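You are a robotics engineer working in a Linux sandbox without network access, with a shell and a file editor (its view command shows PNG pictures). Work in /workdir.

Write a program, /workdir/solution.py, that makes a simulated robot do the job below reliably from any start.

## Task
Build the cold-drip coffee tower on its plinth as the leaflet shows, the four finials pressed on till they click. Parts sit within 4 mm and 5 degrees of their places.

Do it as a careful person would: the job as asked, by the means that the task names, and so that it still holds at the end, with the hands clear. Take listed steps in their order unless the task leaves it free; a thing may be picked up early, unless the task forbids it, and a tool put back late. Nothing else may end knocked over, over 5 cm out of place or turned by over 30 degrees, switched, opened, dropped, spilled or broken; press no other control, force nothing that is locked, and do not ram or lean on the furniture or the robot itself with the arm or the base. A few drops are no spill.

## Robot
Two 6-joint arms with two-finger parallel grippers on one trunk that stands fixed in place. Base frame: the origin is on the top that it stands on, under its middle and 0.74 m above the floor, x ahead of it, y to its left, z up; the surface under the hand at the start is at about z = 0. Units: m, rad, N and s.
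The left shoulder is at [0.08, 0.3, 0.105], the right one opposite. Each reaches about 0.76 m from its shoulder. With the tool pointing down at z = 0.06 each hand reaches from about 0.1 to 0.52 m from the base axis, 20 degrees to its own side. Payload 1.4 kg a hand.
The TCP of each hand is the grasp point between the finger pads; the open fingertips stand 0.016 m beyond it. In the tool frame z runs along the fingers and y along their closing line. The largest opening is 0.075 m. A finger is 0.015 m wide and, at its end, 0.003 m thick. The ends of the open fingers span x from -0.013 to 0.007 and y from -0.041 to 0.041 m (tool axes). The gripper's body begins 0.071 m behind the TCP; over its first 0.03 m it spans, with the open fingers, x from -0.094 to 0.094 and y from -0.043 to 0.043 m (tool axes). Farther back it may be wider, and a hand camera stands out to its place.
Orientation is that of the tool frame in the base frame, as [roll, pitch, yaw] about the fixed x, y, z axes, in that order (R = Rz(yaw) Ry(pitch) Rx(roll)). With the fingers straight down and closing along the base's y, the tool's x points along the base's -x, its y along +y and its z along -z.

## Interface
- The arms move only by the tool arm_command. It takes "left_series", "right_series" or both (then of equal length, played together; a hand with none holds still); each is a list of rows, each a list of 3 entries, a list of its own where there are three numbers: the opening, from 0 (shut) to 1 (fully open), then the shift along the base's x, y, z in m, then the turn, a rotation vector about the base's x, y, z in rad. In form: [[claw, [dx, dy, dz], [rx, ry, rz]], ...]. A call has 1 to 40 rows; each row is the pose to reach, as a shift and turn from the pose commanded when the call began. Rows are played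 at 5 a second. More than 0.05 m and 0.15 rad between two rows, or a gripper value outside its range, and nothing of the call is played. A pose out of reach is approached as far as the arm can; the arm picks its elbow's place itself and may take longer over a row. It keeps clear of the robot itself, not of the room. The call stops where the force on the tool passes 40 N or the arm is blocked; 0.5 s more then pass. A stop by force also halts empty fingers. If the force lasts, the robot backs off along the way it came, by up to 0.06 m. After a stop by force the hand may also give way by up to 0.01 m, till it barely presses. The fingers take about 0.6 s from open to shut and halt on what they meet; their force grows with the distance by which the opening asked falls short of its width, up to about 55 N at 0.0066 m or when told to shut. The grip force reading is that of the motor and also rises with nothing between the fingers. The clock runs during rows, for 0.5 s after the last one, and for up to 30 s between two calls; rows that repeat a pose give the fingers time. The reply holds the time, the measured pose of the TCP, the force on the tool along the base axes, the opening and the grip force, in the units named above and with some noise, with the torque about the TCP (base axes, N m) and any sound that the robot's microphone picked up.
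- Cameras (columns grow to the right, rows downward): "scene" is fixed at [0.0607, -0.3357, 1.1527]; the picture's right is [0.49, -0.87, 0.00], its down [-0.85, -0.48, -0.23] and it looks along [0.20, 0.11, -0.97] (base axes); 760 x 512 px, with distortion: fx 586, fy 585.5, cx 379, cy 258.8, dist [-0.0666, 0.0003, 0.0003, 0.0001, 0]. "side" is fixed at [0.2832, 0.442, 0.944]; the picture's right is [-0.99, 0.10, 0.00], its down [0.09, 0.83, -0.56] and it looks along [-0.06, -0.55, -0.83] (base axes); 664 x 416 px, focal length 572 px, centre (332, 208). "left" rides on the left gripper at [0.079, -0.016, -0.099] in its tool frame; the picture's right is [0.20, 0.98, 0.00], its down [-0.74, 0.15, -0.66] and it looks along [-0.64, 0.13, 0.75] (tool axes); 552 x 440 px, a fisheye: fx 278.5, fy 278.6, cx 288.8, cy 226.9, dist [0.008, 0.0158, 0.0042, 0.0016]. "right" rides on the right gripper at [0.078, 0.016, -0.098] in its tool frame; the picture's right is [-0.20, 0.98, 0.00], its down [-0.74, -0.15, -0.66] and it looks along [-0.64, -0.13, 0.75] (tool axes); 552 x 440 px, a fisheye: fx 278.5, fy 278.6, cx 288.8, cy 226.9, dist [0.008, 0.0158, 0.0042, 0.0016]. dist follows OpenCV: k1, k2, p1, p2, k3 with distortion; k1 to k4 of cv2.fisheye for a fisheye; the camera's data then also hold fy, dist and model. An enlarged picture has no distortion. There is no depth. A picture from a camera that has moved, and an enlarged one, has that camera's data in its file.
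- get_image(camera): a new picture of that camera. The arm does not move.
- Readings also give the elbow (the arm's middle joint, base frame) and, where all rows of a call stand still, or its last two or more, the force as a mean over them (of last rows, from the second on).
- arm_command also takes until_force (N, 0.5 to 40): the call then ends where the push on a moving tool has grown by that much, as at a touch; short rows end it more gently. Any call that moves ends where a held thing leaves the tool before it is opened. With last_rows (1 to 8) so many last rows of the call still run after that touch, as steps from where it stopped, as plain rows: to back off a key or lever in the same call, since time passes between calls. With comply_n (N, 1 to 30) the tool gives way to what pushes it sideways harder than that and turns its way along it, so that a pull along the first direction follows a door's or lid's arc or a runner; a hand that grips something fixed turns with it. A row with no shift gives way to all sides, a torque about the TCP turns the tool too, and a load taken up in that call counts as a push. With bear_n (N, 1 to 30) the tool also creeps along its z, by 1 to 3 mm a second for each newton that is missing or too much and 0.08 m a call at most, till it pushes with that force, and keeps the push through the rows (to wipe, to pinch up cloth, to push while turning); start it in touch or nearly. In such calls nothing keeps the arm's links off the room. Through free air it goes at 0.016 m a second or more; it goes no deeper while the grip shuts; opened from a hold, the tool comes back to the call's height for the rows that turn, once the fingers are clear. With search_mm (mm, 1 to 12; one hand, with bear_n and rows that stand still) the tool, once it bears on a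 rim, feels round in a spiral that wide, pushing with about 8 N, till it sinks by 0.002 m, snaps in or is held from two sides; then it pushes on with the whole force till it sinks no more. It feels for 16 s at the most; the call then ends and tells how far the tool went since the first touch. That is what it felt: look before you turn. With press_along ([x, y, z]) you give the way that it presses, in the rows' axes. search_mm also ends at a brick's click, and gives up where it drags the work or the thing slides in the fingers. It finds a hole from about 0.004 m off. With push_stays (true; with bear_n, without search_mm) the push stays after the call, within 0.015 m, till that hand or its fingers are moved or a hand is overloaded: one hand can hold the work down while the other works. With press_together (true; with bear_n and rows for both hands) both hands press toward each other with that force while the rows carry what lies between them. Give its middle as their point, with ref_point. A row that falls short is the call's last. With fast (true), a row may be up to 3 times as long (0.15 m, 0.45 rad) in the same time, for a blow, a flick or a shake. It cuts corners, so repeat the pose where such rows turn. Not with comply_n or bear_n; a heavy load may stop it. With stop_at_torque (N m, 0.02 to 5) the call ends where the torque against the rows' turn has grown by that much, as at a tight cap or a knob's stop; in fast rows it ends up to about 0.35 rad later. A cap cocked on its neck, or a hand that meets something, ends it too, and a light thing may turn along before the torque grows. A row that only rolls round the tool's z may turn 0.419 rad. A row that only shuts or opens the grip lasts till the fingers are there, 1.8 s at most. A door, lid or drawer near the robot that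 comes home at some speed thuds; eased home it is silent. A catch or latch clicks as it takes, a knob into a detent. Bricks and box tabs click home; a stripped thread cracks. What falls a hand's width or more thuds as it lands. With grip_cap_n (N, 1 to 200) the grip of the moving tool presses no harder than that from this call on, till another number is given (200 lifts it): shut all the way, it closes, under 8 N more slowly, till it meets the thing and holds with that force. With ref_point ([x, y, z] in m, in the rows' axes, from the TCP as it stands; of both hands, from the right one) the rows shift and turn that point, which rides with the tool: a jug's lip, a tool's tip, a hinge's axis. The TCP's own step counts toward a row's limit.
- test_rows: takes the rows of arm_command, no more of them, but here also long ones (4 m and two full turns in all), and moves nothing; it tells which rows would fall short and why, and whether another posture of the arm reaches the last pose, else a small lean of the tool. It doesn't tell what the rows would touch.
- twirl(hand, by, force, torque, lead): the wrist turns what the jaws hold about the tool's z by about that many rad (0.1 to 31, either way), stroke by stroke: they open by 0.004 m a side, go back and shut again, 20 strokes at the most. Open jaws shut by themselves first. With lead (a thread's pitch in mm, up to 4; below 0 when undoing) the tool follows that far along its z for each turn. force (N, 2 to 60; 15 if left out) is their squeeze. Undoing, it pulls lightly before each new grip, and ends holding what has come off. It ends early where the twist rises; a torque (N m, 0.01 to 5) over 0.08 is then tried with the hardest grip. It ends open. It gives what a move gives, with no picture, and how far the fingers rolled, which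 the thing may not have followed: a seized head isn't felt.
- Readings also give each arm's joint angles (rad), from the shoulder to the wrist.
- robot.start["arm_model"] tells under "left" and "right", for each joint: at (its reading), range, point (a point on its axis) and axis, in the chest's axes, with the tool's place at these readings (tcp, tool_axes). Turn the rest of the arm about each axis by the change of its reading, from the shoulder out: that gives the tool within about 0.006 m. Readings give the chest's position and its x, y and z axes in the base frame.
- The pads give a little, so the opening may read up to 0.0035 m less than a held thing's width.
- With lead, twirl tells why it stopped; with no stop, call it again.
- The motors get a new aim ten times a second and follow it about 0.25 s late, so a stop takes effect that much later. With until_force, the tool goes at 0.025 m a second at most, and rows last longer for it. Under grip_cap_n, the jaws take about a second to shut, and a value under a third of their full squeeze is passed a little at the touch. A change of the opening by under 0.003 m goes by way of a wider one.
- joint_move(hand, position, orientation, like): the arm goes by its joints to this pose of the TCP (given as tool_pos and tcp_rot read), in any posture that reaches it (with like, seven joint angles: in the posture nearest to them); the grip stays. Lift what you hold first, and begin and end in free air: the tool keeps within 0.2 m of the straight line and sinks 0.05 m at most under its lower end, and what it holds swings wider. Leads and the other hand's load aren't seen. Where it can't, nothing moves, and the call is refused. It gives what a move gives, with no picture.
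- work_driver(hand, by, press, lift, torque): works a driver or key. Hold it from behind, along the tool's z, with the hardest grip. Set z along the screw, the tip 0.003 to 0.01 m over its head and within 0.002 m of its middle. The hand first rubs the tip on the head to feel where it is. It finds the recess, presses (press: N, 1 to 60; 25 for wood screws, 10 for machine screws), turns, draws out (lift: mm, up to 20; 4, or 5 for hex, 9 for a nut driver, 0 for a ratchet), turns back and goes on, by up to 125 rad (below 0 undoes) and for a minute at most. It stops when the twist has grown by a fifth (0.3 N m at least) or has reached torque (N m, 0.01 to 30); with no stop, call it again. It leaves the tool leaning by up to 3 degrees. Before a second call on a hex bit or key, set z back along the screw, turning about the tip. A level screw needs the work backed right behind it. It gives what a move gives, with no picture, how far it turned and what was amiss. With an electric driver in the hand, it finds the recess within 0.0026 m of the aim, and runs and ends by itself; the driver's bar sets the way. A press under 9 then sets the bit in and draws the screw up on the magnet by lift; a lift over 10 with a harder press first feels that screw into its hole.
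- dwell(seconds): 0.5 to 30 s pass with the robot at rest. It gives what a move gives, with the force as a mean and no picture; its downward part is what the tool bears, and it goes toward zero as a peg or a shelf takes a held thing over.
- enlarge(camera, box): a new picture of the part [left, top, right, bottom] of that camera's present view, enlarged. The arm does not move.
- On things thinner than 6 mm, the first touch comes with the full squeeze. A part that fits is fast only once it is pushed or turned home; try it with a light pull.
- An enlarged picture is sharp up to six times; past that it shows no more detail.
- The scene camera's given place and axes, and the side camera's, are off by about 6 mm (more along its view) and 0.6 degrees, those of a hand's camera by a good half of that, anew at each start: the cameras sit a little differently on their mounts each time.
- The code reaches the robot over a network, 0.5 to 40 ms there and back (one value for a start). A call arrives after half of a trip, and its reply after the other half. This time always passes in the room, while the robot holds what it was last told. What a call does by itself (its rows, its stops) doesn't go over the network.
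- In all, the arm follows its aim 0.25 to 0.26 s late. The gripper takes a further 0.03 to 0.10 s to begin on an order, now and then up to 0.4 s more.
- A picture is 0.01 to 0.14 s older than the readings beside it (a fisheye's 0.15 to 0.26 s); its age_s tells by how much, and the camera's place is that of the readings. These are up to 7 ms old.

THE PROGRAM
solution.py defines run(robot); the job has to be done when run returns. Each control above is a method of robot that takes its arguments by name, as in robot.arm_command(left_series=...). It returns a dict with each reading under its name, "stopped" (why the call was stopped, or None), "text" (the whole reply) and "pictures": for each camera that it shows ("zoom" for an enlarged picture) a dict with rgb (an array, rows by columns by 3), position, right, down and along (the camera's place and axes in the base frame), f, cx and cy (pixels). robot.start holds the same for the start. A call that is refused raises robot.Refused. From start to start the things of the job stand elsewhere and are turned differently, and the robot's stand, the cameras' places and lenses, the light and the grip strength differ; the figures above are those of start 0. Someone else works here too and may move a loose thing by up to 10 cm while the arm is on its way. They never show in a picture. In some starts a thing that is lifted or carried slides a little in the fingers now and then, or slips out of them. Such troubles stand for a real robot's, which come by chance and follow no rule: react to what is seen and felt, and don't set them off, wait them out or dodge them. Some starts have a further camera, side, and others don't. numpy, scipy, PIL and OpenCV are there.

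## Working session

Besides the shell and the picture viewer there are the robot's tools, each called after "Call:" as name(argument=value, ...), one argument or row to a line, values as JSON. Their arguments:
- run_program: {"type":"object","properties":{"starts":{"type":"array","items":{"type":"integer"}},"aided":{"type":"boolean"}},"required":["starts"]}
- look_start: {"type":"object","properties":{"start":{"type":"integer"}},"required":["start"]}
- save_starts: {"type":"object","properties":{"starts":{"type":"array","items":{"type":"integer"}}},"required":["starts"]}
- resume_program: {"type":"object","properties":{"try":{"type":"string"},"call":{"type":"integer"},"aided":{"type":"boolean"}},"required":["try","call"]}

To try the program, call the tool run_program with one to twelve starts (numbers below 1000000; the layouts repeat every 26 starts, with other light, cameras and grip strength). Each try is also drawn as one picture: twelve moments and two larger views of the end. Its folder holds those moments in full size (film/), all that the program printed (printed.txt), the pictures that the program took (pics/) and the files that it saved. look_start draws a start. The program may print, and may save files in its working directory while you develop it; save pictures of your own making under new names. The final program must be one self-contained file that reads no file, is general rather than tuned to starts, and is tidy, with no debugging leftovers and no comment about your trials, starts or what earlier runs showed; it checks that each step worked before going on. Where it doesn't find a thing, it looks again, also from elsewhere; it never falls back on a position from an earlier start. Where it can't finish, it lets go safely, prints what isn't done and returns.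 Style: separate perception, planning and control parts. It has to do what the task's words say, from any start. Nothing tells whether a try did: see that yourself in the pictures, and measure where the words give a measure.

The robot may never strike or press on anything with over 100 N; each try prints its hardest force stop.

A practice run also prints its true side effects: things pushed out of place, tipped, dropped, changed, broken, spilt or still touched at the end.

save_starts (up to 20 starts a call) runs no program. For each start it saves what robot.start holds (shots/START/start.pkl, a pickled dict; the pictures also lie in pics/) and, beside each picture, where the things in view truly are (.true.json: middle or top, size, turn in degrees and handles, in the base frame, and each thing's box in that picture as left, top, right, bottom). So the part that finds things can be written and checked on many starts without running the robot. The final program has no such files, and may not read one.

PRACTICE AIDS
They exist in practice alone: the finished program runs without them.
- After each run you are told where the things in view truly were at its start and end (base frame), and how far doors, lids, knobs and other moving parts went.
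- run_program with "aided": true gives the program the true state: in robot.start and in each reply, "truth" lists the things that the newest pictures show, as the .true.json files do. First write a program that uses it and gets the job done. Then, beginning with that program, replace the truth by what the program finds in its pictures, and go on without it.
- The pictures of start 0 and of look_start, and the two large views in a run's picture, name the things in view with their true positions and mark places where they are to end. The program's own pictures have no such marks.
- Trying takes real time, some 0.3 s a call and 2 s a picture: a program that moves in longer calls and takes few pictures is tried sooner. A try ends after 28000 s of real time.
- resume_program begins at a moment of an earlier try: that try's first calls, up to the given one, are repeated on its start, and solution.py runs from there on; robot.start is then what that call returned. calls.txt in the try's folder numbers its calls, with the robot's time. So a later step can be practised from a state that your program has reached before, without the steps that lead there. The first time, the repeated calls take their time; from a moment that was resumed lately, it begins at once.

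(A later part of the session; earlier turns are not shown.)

```bash
cd /workdir && wc -l src/*.py
```

```text
    12 src/00_head.py
   101 src/10_geom.py
   175 src/20_solids.py
   123 src/25_parts.py
   189 src/30_view.py
   112 src/35_build.py
   156 src/40_belief.py
    86 src/42_spot.py
   168 src/44_world.py
   216 src/46_find.py
   251 src/50_plan.py
    77 src/55_steps.py
   181 src/60_arm.py
   299 src/70_hand.py
   273 src/80_job.py
  2419 total
```

```bash
cd /workdir && cat src/70_hand.py
```

```text
# ---------------------------------------------------------------- control: what one hand can do

class Hand:
    """An arm with its camera: it travels, picks parts up and seats them, or parks and watches its mate do so."""
    GAP, BITE = 0.003, 0.008
    PECKS = np.array([(0, 0), (0, 0), (0, 0), (1.8, 0), (-1.8, 0), (0, 1.5), (0, -1.5), (3.6, 0), (-3.6, 0)]) / 1000
    RUN_UP = np.array([0, 0, 0.015, 0.02, 0, 0])

    def __init__(self, world, finder, name):
        self.world, self.finder, self.name, self.camera = world, finder, name, world.hands[name]
        self.arm, self.mate, self.grasp, self.barred = Arm(world.robot, self.camera), None, None, []
        self.calibrated, self.parking = False, folded(1.7 * SIDES[name])

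    @property
    def load(self):
        return next((body for body in self.world.bodies if body.holder is self.camera), None)

    @property
    def in_tool(self):
        return self.camera.mount @ self.load.pose

    @property
    def parked(self):
        return np.abs(self.parking - self.arm.joints).max() < 0.05

    @property
    def onlookers(self):
        return [self.mate.camera, *self.world.fixed[::-1]]

    def space(self, *skipped, also=(), by_readings=False):
        base = BASES[self.mate.name]
        things = self.world.obstacles(*skipped) + [base, (base[0] @ spin(self.mate.parking[0]), PARKED_ARM), *also]
        return Space(self.name, things, self.barred, self.camera.frames if by_readings else None)

    def _go(self, posture):
        balls = hand_balls(self.name, max(self.camera.opening, self.arm.opening))
        if self.load:
            balls = np.r_[balls, load_balls(self.load.kind, self.in_tool)]
        path = plan_path(self.space(by_readings=True), self.arm.joints, posture, balls, self.arm.can_follow)
        if path is None:
            self.barred.append(posture)
            raise Mishap("there is no free path")
        self.arm.follow(path, 0.025 if self.load else 0.035)

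    def travel(self, posture):
        if not np.all(np.isfinite(posture)):
            raise Mishap("a pose is out of reach")
        if not self.arm.aim_known:
            self._go(folded(self.arm.joints[0]))
            self.arm.restate_aim()
        if np.abs(posture - self.arm.joints).max() > 0.02:
            self._go(posture)

    def rise(self, height):
        self.arm.glide(shift(0, 0, height) @ self.camera.tool(), 0.004 if self.load else 0.006)

    def park(self, plinth):
        """Gets out of the way, and finds how the camera then stands to the plinth."""
        if not self.parked:
            self.arm.opening = WIDEST
            self.travel(self.parking)
            self.camera.loosen(3.0, scale=4.0)
            for _ in range(2):
                self.world.look(self.camera, plinth)

    def calibrate(self, bodies):
        """Learns the arm's errors from its fingertips and from looks at the first thing that it can get near."""
        self.world.measure_fingers(self.camera)
        for body in bodies:
            postures = vantage_points(self.space(), body.kind.middle(body.pose), 5)
            for posture in postures:
                if self.arm.can_follow([posture]):
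                    self.travel(posture)
                    self.world.look(self.camera, body)
            if len(postures) > 2:
                break
        self.world.measure_fingers(self.camera)
        self.calibrated = True

    def admits(self, hold):
        """Whether the robot's own checks let the hand come down to a hold. If not, its posture is barred."""
        tool = hold.pose @ hold.grasp.pose
        above, goal = (self.camera.readings_for(shift(0, 0, z) @ tool) for z in (hold.rise, -0.003))
        corners = [folded(self.arm.joints[0]), folded(goal[0]), above, goal, goal + self.RUN_UP]
        if self.arm.can_follow(corners, hold.grasp.opening):
            return True
        self.barred.append(joints_for(self.name, tool))
        note('  barred', self.name, goal.round(2))
        return False

    def settle(self, pose, point, play, weights, tries):
        """Brings the tool to a pose, till the weighted miss at a point (in the tool's frame) is within play."""
        bias = np.zeros(6)
        for attempt in range(tries + 1):
            now = self.camera.tool()
            step = np.r_[apply(pose, point) - apply(now, point), rotvec(pose[:3, :3] @ now[:3, :3].T)]
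            note('   settle %.1f' % (1000 * np.linalg.norm(weights @ step)), (step * 1000).round(1))
            if np.linalg.norm(step[:3]) > 0.018:
                raise Mishap("the hand is held up on its way")
            good = np.linalg.norm(weights @ step) < play * (1 + 0.08 * attempt)
            if good or attempt == tries or (bias := self.arm.trim(step, point, weights, bias)) is None:
                return

    def sight(self, body, slide):
        """Measures a loose part that may have been nudged or moved."""
        world = self.world
        if body.peg is None:
            world.doubt(body, body.drift(slide))
        elif slide > 0.001 and not world.look(self.camera, rack := world.of_kind(RACK)[0]):
            if world.in_sight(self.camera, rack) and not world.look(self.camera, rack):
                self.finder.lose(rack)
                raise Mishap("the rack is not where it was")
        for upset in (0.005, 0.012) if body.peg is None else (0.002, 0.004):
            if world.look(self.camera, body, upset=body.drift(upset)):
                return
        self.finder.lose(body)
        raise Mishap(f"the {body.kind.name} is not where it was")

    def pick(self, body, hold):
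        kind, world, arm, self.grasp = body.kind, self.world, self.arm, hold.grasp
        likeness, hover = inverse(body.pose) @ hold.pose, hover_height(kind, body.pose)

        def above(height):
            rot = aligning(hold.pose[:3, 2], body.pose[:3, 2]) @ hold.pose[:3, :3]
            return frame(rot if kind.round else (body.pose @ likeness)[:3, :3],
                         body.pose[:3, 3] + height * UP) @ self.grasp.pose

        arm.opening, arm.clicked = self.grasp.opening, False
        self.travel(self.camera.readings_for(above(hover + 0.006)))
        self.sight(body, 0.003)
        arm.glide(above(hover - 0.005))
        self.sight(body, 0.0005)
        arm.glide(above(0.002))
        world.look(self.camera, body)
        arm.relax()
        self.settle(above(0), (0, 0, 0.01), 0.0015, np.diag([1, 1, 0.5, 0.03, 0.03, 0.005 if kind.round else 0.03]), 4)
        arm.set_opening(0, 6, grip_cap_n=kind.squeeze)
        note('  grip', kind.name, arm.width, arm.reply[self.name + '_finger_force'])
        if not self.grips():
            raise Mishap(f"the fingers missed the {kind.name}")
        world.take(body, self.camera)
        self.check_load([0.0005, 0.002, 0.0003], [0.02, 0.008, 0.03])
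        arm.weight = kind.weight
        self.rise(2 * HOVER)
        self.check_load([0.0005, 0.0002, 0.0005], [0.004, 0.02, 0.004])

    def grips(self):
        return bool(self.arm.opening == 0 and -0.005 < self.arm.width - self.grasp.width < 0.003)

    def _slip(self, slides, twists):
        """Covariance of the held part's pose for slides along the tool's axes and twists about the pads."""
        axes = self.camera.mount[:3, :3].T
        lever = carried(self.load.pose[:3, 3] - apply(inverse(self.camera.mount), (0, 0, 0.005)))
        return lever @ block_diag(axes, axes) @ variances(slides, twists) @ block_diag(axes, axes).T @ lever.T

    def check_load(self, slides, twists):
        """Measures the held part, which has settled in the fingers by about this much, or may have slid further."""
        self.world.doubt(self.load, self._slip(slides, twists))
        if self.grips() and not self.world.in_sight(self.camera, self.load):
            return
        for slide in (0.003, 0.008, 0.016) * self.grips():
            upset = self._slip([slide, 0.0007, slide], [0.015, min(35 * slide, 0.3), 0.015])
            if self.world.look(self.camera, self.load, upset=upset):
                return
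        raise Mishap(f"the {self.load.kind.name} is not seen in the fingers")

    def carry_above(self, seat, rise):
        """Takes the held part to above a pose. Returns the turn about its own axis with which it will stand there."""
        kind, grasp = self.load.kind, replace(self.grasp, pose=inverse(self.in_tool))
        for _ in range(8):
            score, pose = best_stance(self.space(), kind, seat, grasp, rise)
            if score > 0 and self.admits(Hold(score, None, grasp, pose, rise)):
                self.travel(self.camera.readings_for(shift(0, 0, rise) @ pose @ grasp.pose))
                self.check_load([0.0002] * 3, [0.002, 0.005, 0.002])
                return inverse(seat) @ pose
        raise Mishap(f"the {kind.name} sits in the fingers so that it cannot be put there")

    def align(self, step, by_own_camera=True):
        """Measures the held part and its seat together. The hand's own camera is weak in depth; a second one helps."""
        guides, ray = [guide.body for guide in step.guides], unit(self.load.pose[:3, 3])
        found = [self.world.look(self.camera, *group) for group in (guides[:1], guides[1:]) * by_own_camera]
        depth = block_diag(np.outer(ray, ray) * 0.003 ** 2, np.zeros((3, 3)))
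        seen = self.world.compare(self.onlookers, self.load, guides, depth)
        note('  second view', seen)
        if by_own_camera and not seen and not any(found):
            self.camera.loosen(3.0, scale=4.0)
            raise Mishap(f"the seat of the {step.kind.name} is not seen")

    def height_over(self, step):
        """How far the highest point of the held part's foot is above its seat."""
        foot = np.c_[PINS, [0] * 4] / 1000 if self.load.kind is SHELF else np.zeros((1, 3))
        return apply(self.camera.tool() @ self.in_tool, foot)[:, 2].max() - step.seat()[2, 3]

    def enter(self, step, pose):
        """Lowers the held part into the mouth of its fit, which it meets with the tool at this pose."""
        arm, point = self.arm, self.in_tool[:3, 3]
        rates = arm.sinking_rates(point)
        weights = np.diag([1, 1, 0.4, 0.03, 0.03, 0.005 if step.kind.round else 0.055])
        weights[:2, 2] = arm.slopes(point)[:2] @ rates
        arm.relax()
        self.settle(self.camera.tool(self.camera.readings_for(pose) - self.GAP * rates), point, step.play, weights, 8)
        gap = apply(self.camera.tool(), point)[2] - apply(pose, point)[2]
        note_truth('  before', self, step)
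        arm.advance(rates * (gap + self.BITE), 8)
        note('  entered %.1f' % (1000 * (self.height_over(step) - step.depth)), (step_between(self.camera.tool() @ self.in_tool, pose @ self.in_tool) * 1000).round(1))
        return self.height_over(step) < max(step.depth - 0.55 * self.BITE, 0.0035)

    def sink(self, step, above):
        """Lowers the held part down its fit, stage by stage while it follows. Returns whether it is seen to be home."""
        height = self.height_over(step)
        for level in np.linspace(height, -0.002, int(max(height, 0) / 0.012) + 2)[1:]:
            self.arm.glide(above(level), 0.003)
            note('  down', (step_between(self.camera.tool() @ self.in_tool, above(0) @ self.in_tool) * 1000).round(1), self.arm.reply[self.name + '_force'])
            if self.height_over(step) > level + 0.007:
                return False
        if step.kind is FINIAL:
            self.press_home()
        if not self.arm.clicked:
            self.arm.relax()
            self.camera.loosen(0.8)
            self.check_load([0.0003] * 3, [0.004, 0.01, 0.004])
            self.world.look(self.camera, step.guides[0].body)
            self.align(step, by_own_camera=False)
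        note('  home? %.1f' % (1000 * self.height_over(step)), self.arm.clicked)
        return self.height_over(step) < (0.0015 if step.kind is FINIAL else 0.0035)

    def press_home(self):
        """Presses the held part down, harder and harder, till it clicks."""
        arm, point, force = self.arm, self.in_tool[:3, 3], 0
        arm.relax()
        posture = arm.joints
        while not arm.clicked and force < 18:
            arm.push(posture, point, force + 6, force)
            force += 6
        if force:
            arm.push(posture, point, 0, force)

    def place(self, step):
        """Sets the held part on its seat. After a miss it measures again, and then tries spots round the seat."""
        likeness = self.carry_above(step.seat(), step.rise + HOVER)
        ahead = unit((self.world.placing(self.load)[0] - self.camera.locate()[0])[:3, 3] * [1, 1, 0])
        aside = np.zeros(3)

        def above(height):
            return frame(pos=aside + height * UP) @ step.seat() @ likeness @ inverse(self.in_tool)

        if step.rise > step.depth + HOVER:
            self.align(step)
            self.arm.glide(above(step.rise + self.GAP), 0.004)
        else:
            self.world.look(self.camera, step.guides[0].body)
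        for attempt, (along, across) in enumerate(self.PECKS):
            aside = along * ahead + across * np.cross(UP, ahead)
            self.arm.glide(above(step.depth + self.GAP + 0.001), 0.004)
            self.check_load([0.0003] * 3, [0.003, 0.01, 0.003])
            self.align(step)
            self.arm.clicked = False
            if self.enter(step, above(step.depth)) and self.sink(step, above) or self.fastened():
                return
            for guide in step.supports:
                self.world.doubt(guide.body, standing(0.0004) * (guide.kind is not PLINTH))
        self.arm.glide(above(step.rise + HOVER), 0.004)
        raise Mishap(f"the {step.kind.name} does not go in")

    def fastened(self):
        return self.arm.clicked and self.load.kind is FINIAL

    def put_down(self, spot, gap=0.0):
        """Lets go of the held part at a spot on the table, or this far above it."""
        body, likeness = self.load, self.carry_above(shift(0, 0, gap) @ spot, 2 * HOVER)
        for height, pace in ((0.004, 0.004), (-0.003, 0.002)):
            self.arm.glide(shift(0, 0, gap + height) @ spot @ likeness @ inverse(self.in_tool), pace)
        self.let_go()
        body.pose = frame(aligning(body.pose[:3, 2], spot[:3, 2]) @ body.pose[:3, :3], [*body.pose[:2, 3], spot[2, 3]])
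        self.world.doubt(body, body.drift(0.003))

    def let_go(self):
        body, arm = self.load, self.arm
        arm.weight = 0.0
        arm.relax()
        self.world.leave(body)
        arm.set_opening(min(self.grasp.width + 0.012, self.grasp.opening), 4)
        self.rise(hover_height(body.kind, body.pose))

    def recover(self):
        """After a mishap, gets clear of whatever the hand is near, and writes off a part that it no longer holds."""
        if self.load and self.fastened():
            return
        self.arm.set_opening(self.arm.opening, 4)
        self.arm.aim_known = False
        if self.load and not self.grips():
            note('  LOST', self.load.kind.name, self.arm.width, self.camera.tool()[:3, 3].round(3))
            self.finder.lose(self.load)
            self.arm.weight = 0.0
        if not self.load and self.arm.opening == 0:
            self.arm.set_opening(self.grasp.opening, 4)
        balls = hand_balls(self.name, self.arm.opening)
        if self.load or self.space(by_readings=True).clearance(self.arm.joints[None], balls)[0] < 0.02:
            self.rise(0.04)
```

```bash
cd /workdir && cat src/80_job.py src/55_steps.py final_run.py
```

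```text
# ---------------------------------------------------------------- the job

class Stuck(Exception):
    """The job cannot go on."""


class Builder:
    """Works through the leaflet, and puts right what goes wrong on the way."""
    STANCES = [(1.7, -0.35, 1.35, 1.45), (0, -0.35, 1.35, 1.45), (2.4, 0.3, 0.5, 1.45), (0.9, -0.35, 1.35, 1.45)]
    ATTEMPTS = 8

    def __init__(self, robot):
        self.world = World(robot)
        self.finder = Finder(self.world)
        self.hands = {name: Hand(self.world, self.finder, name) for name in SIDES}
        for hand, mate in itertools.permutations(self.hands.values()):
            hand.mate, hand.arm.other = mate, mate.arm
        self.steps = leaflet_steps()

    @property
    def plinth(self):
        return next(iter(self.world.of_kind(PLINTH)), None)

    def call_up(self, hand, *bodies):
        """Gets a hand ready for work, and its mate out of the way."""
        hand.mate.park(self.plinth)
        if not hand.calibrated:
            hand.calibrate([self.plinth, *self.world.of_kind(RACK), *bodies])

    def hiding_places(self):
        """Where a thing was last seen, and points round the tower and the arms' bases, the nearest to it first."""
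        last = self.plinth.pose[:3, 3] if self.finder.last_loss is None else self.finder.last_loss
        rings = [apply(pose, 0.11 * circle(4)) for pose in (self.plinth.pose, *(base for base, _ in BASES.values()))]
        return sorted([last, *np.concatenate(rings)], key=lambda point: np.linalg.norm(point - last))

    def close_views(self, point, count):
        """Pairs of a hand and a posture in which its camera sees a point, for the nearer hand if it has any."""
        hands = sorted(self.hands.values(), key=lambda hand: np.linalg.norm(point - shoulder(hand.name)))
        views = [(hand, posture) for hand in hands for posture in vantage_points(hand.space(), point, count)]
        return views[:count]

    def viewpoints(self):
        """Moves the arms on and on, and yields each camera that then shows something new."""
        for count, (swing, *posture) in enumerate(self.STANCES):
            for hand in self.hands.values():
                with suppress(Mishap):
                    hand.travel(np.r_[swing * SIDES[hand.name], posture, 0, 0])
            yield from self.world.fixed[:1 + (count > 0)]
        for point in self.hiding_places() if self.plinth else ():
            for hand, posture in self.close_views(point, 2):
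                with suppress(Mishap):
                    self.call_up(hand)
                    hand.travel(posture)
                    yield hand.camera

    def confirm(self, suspect):
        """Whether a suspect stands up to a hand camera's looks from two sides, which also tell just how it rests."""
        outcomes = []
        for hand, posture in self.close_views(suspect.kind.middle(suspect.pose), 4):
            with suppress(Mishap):
                self.call_up(hand)
                hand.travel(posture)
                if self.world.in_sight(hand.camera, suspect):
                    outcomes.append(bool(self.world.look(hand.camera, suspect, upset=suspect.drift(0.004))))
            if 2 in (outcomes.count(True), outcomes.count(False)):
                break
        note('  confirm', suspect.kind.name, outcomes, suspect.kind.middle(suspect.pose).round(3), round(np.degrees(lean_of(suspect.pose))))
        return outcomes.count(True) > outcomes.count(False) or not outcomes

    def survey(self, least_views=1):
        """Looks for whatever is missing from one viewpoint after another, and then once more with less care."""
        for least_quality in (0.72, 0.62):
            for count, camera in enumerate(self.viewpoints(), 1):
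                for suspect in self.finder.scan(camera, least_quality):
                    self.finder.examine(suspect, self.confirm)
                note('survey', camera.name, {k.name: n for k, n in self.finder.missing().items()})
                if count >= least_views and not self.finder.missing():
                    return

    def adopt_plinth(self):
        """Takes the plinth to be where it was last found, and with it all that has been built on it."""
        if not self.plinth:
            raise Stuck("the plinth was not found")
        former, self.steps[0].body = self.steps[0].body, self.plinth
        if former and former is not self.plinth:
            self.plinth.pose = self.plinth.pose @ spin(np.pi * (former.pose[:3, 0] @ self.plinth.pose[:3, 0] < 0))
            for step in [step for step in self.steps[1:] if step.body]:
                self.world.rest_on(step.body, step.supports[0].body, step.seat(), standing(step.play))

    def begin(self):
        """Finds the kit, and where each hand is to park: facing the plinth or, if that is near, turned outward."""
        for hand in self.hands.values():
            with suppress(Mishap):
                hand.arm.follow([folded(0)], 0.035)
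                hand.arm.restate_aim()
        self.survey(2)
        self.adopt_plinth()
        self.finder.foreign = self.finder.covered
        for hand in self.hands.values():
            x, y, _ = self.plinth.pose[:3, 3] - shoulder(hand.name)
            hand.parking = folded(np.arctan2(y, x) + 1.3 * SIDES[hand.name] * (np.hypot(x, y) < 0.28))

    def loose(self, kind):
        return [body for body in self.world.of_kind(kind) if not body.seated]

    def spots_for(self, body, lying):
        """Where a part can be put down: standing if it can stand, and if asked for also lying."""
        things = self.world.obstacles(body)
        return [spot for rest in {False, lying} for spot in free_spots(body.kind, rest, self.finder.bare, things)]

    def spaces(self, *skipped, also=()):
        return [hand.space(*skipped, also=also) for hand in self.hands.values()]

    def clearing(self, body, *keep_off):
        """A part with the transfer that takes it to open ground, clear of the tower and some other things, or None."""
        things = [(self.plinth.pose, TOWER), *keep_off]
        spots = free_spots(body.kind, False, self.finder.bare, self.world.obstacles(body) + things)
        transfer = plan_clearing(self.spaces(body), self.spaces(body, also=things), body.kind, body.pose, spots)
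        return transfer and (body, transfer)

    def clear_for_tower(self):
        """The clearing of a part that the tower would shut in, if there is one."""
        for body in [body for kind in (SHELF, CYLINDER, FILTER, FINIAL, FLASK, LID) for body in self.loose(kind)]:
            options = itertools.product(self.spaces(body, also=[(self.plinth.pose, TOWER)]), grasps_of(body.kind))
            if not holds_at(body.kind, body.pose, 2 * HOVER, options) and (clearing := self.clearing(body)):
                return clearing
        return None

    def clear_for(self, body):
        """The clearing of the nearest part that keeps the fingers from another, if there is one."""
        middle = body.kind.middle(body.pose)
        gaps = {other: block_distances([middle], [(other.pose, other.kind.bulk)])[0]
                for kind in STOCK if kind.grip.any() for other in self.loose(kind) if other is not body}
        for other in sorted((other for other in gaps if gaps[other] < 0.1), key=gaps.get):
            if clearing := self.clearing(other, (frame(pos=middle * [1, 1, 0]), np.array([drum(0.08, 0, 0.02)]))):
                return clearing
        return None

    def choose(self, step):
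        """The part to take for a step, and the transfer to make with it."""
        if step is self.steps[1] and (clearing := self.clear_for_tower()):
            return clearing
        loose = self.loose(step.kind)
        if not loose:
            raise Stuck(f"no {step.kind.name} was found")
        for indirect in (False, True):
            options = []
            for body in loose:
                spots = self.spots_for(body, lies(body.pose)) if indirect else []
                transfer = plan_transfer(self.spaces(body), step.kind, body.pose, step.seat(), step.rise + HOVER, spots)
                if transfer:
                    parked = self.hands[transfer.source.space.hand].parked
                    options.append((transfer.score * (0.85 if parked else 1), body, transfer))
            best = max(options, key=lambda option: option[0], default=None)
            if best and (indirect or best[0] > 0.2):
                return best[1:]
        if clearing := self.clear_for(loose[0]):
            return clearing
        raise Stuck(f"there is no way to take a {step.kind.name} to its seat")

    def fetch(self, step):
        """Picks up a part for a step. Returns the hand that holds it, or None if it had to be put down on the way."""
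        self.finder.take_stock(self.world.fixed[0])
        if self.finder.stale or not self.loose(step.kind):
            self.survey()
            self.adopt_plinth()
        for _ in range(30):
            body, transfer = self.choose(step)
            hand = self.hands[transfer.source.space.hand]
            self.call_up(hand, body)
            if hand.admits(transfer.source) and hand.admits(transfer.target):
                break
        else:
            raise Stuck(f"the arms cannot get to the {step.kind.name}")
        note('STEP', body.kind.name, hand.name, round(transfer.score, 2), round(np.degrees(np.pi - lean_of(transfer.source.grasp.pose))), transfer.source.grasp.width, transfer.direct or (transfer.target.pose[:2, 3], lies(transfer.target.pose)), 'LYING' * int(lies(body.pose)))
        hand.pick(body, transfer.source)
        if transfer.direct:
            return hand
        hand.put_down(transfer.target.pose)
        return None

    def holder(self):
        return next((hand for hand in self.hands.values() if hand.load), None)

    def mount(self, step):
        hand = self.holder()
        if hand and hand.load.kind is not step.kind:
            self.set_aside(hand)
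        elif hand := hand or self.fetch(step):
            body = hand.load
            if not hand.fastened():
                hand.place(step)
            fastened = hand.fastened()
            hand.let_go()
            self.verify(hand, step, body, fastened)

    def verify(self, hand, step, body, fastened):
        """Checks that the part that was let go of stands on its seat."""
        world, guides, twist = self.world, [guide.body for guide in step.guides], 0.02 * (not step.kind.round)
        world.doubt(body, variances([0.0012] * 3, [0.02, 0.02, twist]))
        for guide in step.supports:
            world.doubt(guide.body, standing(0.0004) * (guide.kind is not PLINTH))
        world.look(hand.camera, guides[0])
        upset = variances([0.003] * 3, [0.05, 0.05, 2 * twist])
        seen = [bool(world.look(hand.camera, body, upset=upset)), world.compare(hand.onlookers, body, guides)]
        seat = step.seat()
        miss = body.pose[:3, 3] - seat[:3, 3]
        note('  placed', seen, (miss * 1000).round(1), round(np.degrees(lean_of(body.pose)), 1))
        if not fastened and not any(seen):
            self.finder.lose(body)
            raise Mishap(f"the {step.kind.name} is not seen on its seat")
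        if not fastened and (np.hypot(*miss[:2]) > 0.0045 or miss[2] > 0.003 or lean_of(body.pose) > 0.085):
            raise Mishap(f"the {step.kind.name} is not home")
        pose = frame(rot_z(yaw_of(body.pose)), seat[:3, 3])
        world.rest_on(body, step.supports[0].body, pose, standing(step.play) + variances([0] * 5, twist / 2))
        world.look(hand.camera, body)
        body.seated, step.body = True, body

    def set_aside(self, hand):
        """Puts the held part down safely: on the table, standing if it can, or the needle in its cup."""
        body, peg = hand.load, ON_RACK[-1][1]
        option = [(hand.space(), replace(hand.grasp, pose=inverse(hand.in_tool)))]
        for rack in self.world.of_kind(RACK) * (body.kind is NEEDLE):
            if holds_at(NEEDLE, rack.pose @ peg, 2 * HOVER, option):
                support = Step(RACK, [], (0, 0, 0), 0, 0, 0, [], rack)
                hand.place(Step(NEEDLE, [support], peg[:3, 3] * 1000, 13, 13, 0.7, [support]))
                hand.let_go()
                self.world.rest_on(body, rack, rack.pose @ peg, standing(0.001))
                body.peg = peg
                return
        for lying, gap in ((False, 0), (False, 0.006), (True, 0), (True, 0.015)):
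            holds = [(hold.score, spot) for spot in self.spots_for(body, lying)
                     for hold in holds_at(body.kind, shift(0, 0, gap) @ spot, 2 * HOVER, option)]
            if holds:
                hand.put_down(max(holds, key=lambda hold: hold[0])[1], gap)
                return
        raise Mishap(f"there is no room to put the {body.kind.name} down")

    def recover(self, regrasp):
        for hand in self.hands.values():
            with suppress(Mishap):
                hand.recover()
        if regrasp and (hand := self.holder()):
            with suppress(Mishap):
                if hand.fastened():
                    return
                self.set_aside(hand)

    def build(self):
        for step in self.steps[1:]:
            note_state(self)
            for hand in self.hands.values():
                hand.barred = []
            mishaps = 0
            for _ in range(self.ATTEMPTS):
                try:
                    if not step.body:
                        self.mount(step)
                except Mishap as mishap:
                    note('MISHAP', mishap)
                    mishaps += 1
                    self.recover(regrasp=mishaps % 2 == 0)
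            if not step.body:
                raise Stuck(f"the {step.kind.name} could not be seated")

    def finish(self):
        """Leaves the hands empty and clear."""
        for _ in range(3):
            if self.holder():
                self.recover(regrasp=True)
        for hand in self.hands.values():
            with suppress(Mishap):
                hand.travel(folded(1.7 * SIDES[hand.name]))
# ---------------------------------------------------------------- planning: the leaflet's steps

@dataclass(eq=False)
class Step:
    """A part and its seat, which lies at (mm) from the mean of its supports.

    The part meets its fit depth mm before it is home, and is clear of the tower rise mm above home. guides are the
    earlier steps whose parts the cameras go by; play is the miss (mm) that is good enough to try the fit.
    """
    kind: Kind
    supports: list
    at: tuple
    depth: float
    rise: float
    play: float
    guides: list
    body: Body = None

    def __post_init__(self):
        self.at = np.array(self.at) / 1000
        self.depth, self.rise, self.play = np.array([self.depth, self.rise, self.play]) / 1000

    def seat(self):
        """The upright pose at which the part is home, by the latest estimates."""
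        spots = np.array([apply(support.body.pose, self.at) for support in self.supports])
        (xx, xy), (yx, yy) = np.array(PINS).T @ spots[:, :2] if len(spots) > 1 else np.eye(2)
        return frame(rot_z(np.arctan2(xy - yx, xx + yy)), spots.mean(axis=0))


TOWER = np.array([(58, 21, 8, 0, 20, 226), drum(29, 186, 286)]) / 1000


def leaflet_steps():
    plinth = Step(PLINTH, [], (0, 0, 0), 0, 0, 0, [])
    carafe = Step(CARAFE, [plinth], (0, 0, 20), 6, 11, 1.0, [plinth])
    legs = [Step(LEG, [plinth], (x, y, 20), 11, 11, 0.7, [plinth]) for x, y in PINS]
    lower = Step(SHELF, legs, (0, 0, 84), 21, 21, 0.7, [plinth, *legs])
    cylinder = Step(CYLINDER, [lower], (0, 0, -6), 16, 27, 0.6, [lower])
    drip = Step(FILTER, [cylinder], (0, 0, 20), 46, 46, 1.0, [lower, cylinder])
    posts = [Step(POST, [leg], (0, 0, 94), 11, 11, 0.7, [lower, leg]) for leg in legs]
    upper = Step(SHELF, posts, (0, 0, 78), 20, 20, 0.7, [lower, *posts])
    finials = [Step(FINIAL, [post], (0, 0, 88), 10, 10, 0.6, [upper, post]) for post in posts]
    flask = Step(FLASK, [upper], (0, 0, -6), 16, 24, 0.6, [upper])
    needle = Step(NEEDLE, [flask], (0, 0, 6), 13.5, 67, 0.7, [upper, flask])
    lid = Step(LID, [needle], (0, 0, 60), 34, 34, 0.7, [flask, needle])
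    return [plinth, carafe, *legs, lower, cylinder, drip, *posts, upper, *finials, flask, needle, lid]


def free_spots(kind, lying, bare, things):
    """Standing or lying poses, spread over the bare table, with room for a part and the fingers round it."""
    extent, apart = (np.hypot(kind.radius, kind.height / 2) - 0.01, 0.07) if lying else (kind.radius, 0.04)
    room = cv2.distanceTransform(bare.astype(np.uint8), cv2.DIST_L2, 5)[::3, ::3].ravel() * TopView.CELL
    points = np.c_[TopView.GRID[::3, ::3].reshape(-1, 2), np.zeros(len(room))]
    reach = np.min([np.linalg.norm((points - shoulder(hand))[:, :2], axis=1) for hand in SIDES], axis=0)
    room = np.minimum(room + 0.015, block_distances(points + 0.01 * UP, things + STAND))
    room[(points[:, 0] < 0.08) | (reach < 0.17) | (reach > 0.45)] = 0
    chosen = []
    while room.max() > extent + 0.03:
        chosen.append(points[room.argmax()])
        room[np.linalg.norm(points - chosen[-1], axis=1) < apart] = 0
    return [frame(pos=point) @ rest for point in chosen for rest in kind.rests(8) if lies(rest) == lying]


def vantage_points(space, point, count):
    """Postures, far apart and well clear of everything, from which the hand's camera sees a point."""
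    poses = np.array([frame(rot_z(yaw) @ rot_y(np.pi - tilt), point) @ shift(0.02, 0, -distance)
                      for yaw in np.arange(0, 2 * np.pi, np.pi / 8) for tilt in (0.1, 0.35, 0.6, 0.85)
                      for distance in (0.13, 0.17, 0.22)])
    joints = joints_for(space.hand, poses)
    joints = joints[(joint_margin(joints) > 0.1) & (joints[:, 2] > 0.6) & (np.abs(joints[:, 5]) < 1.5)]
    if len(joints):
        joints = joints[space.clearance(joints, hand_balls(space.hand, WIDEST)) > 0.027]
    chosen = list(joints[np.argsort(np.abs(joints[:, 4:]).sum(axis=1))[:1]])
    while 0 < len(chosen) < min(count, len(joints)):
        apart = np.linalg.norm((joints[:, None] - chosen) * [2, 2, 2, 1, 1, 0.5], axis=2).min(axis=1)
        chosen.append(joints[apart.argmax()])
    return chosen[:1] + sorted(chosen[1:], key=lambda posture: posture[5])
def run(robot):
    builder = Builder(robot)
    try:
        builder.begin()
        builder.build()
    except Exception as trouble:
        print("The job was broken off:", trouble)
    builder.finish()
    left = [step.kind.name for step in builder.steps[1:] if not step.body]
    print("Not done: " + ", ".join(left) if left else "The tower is built.")
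```

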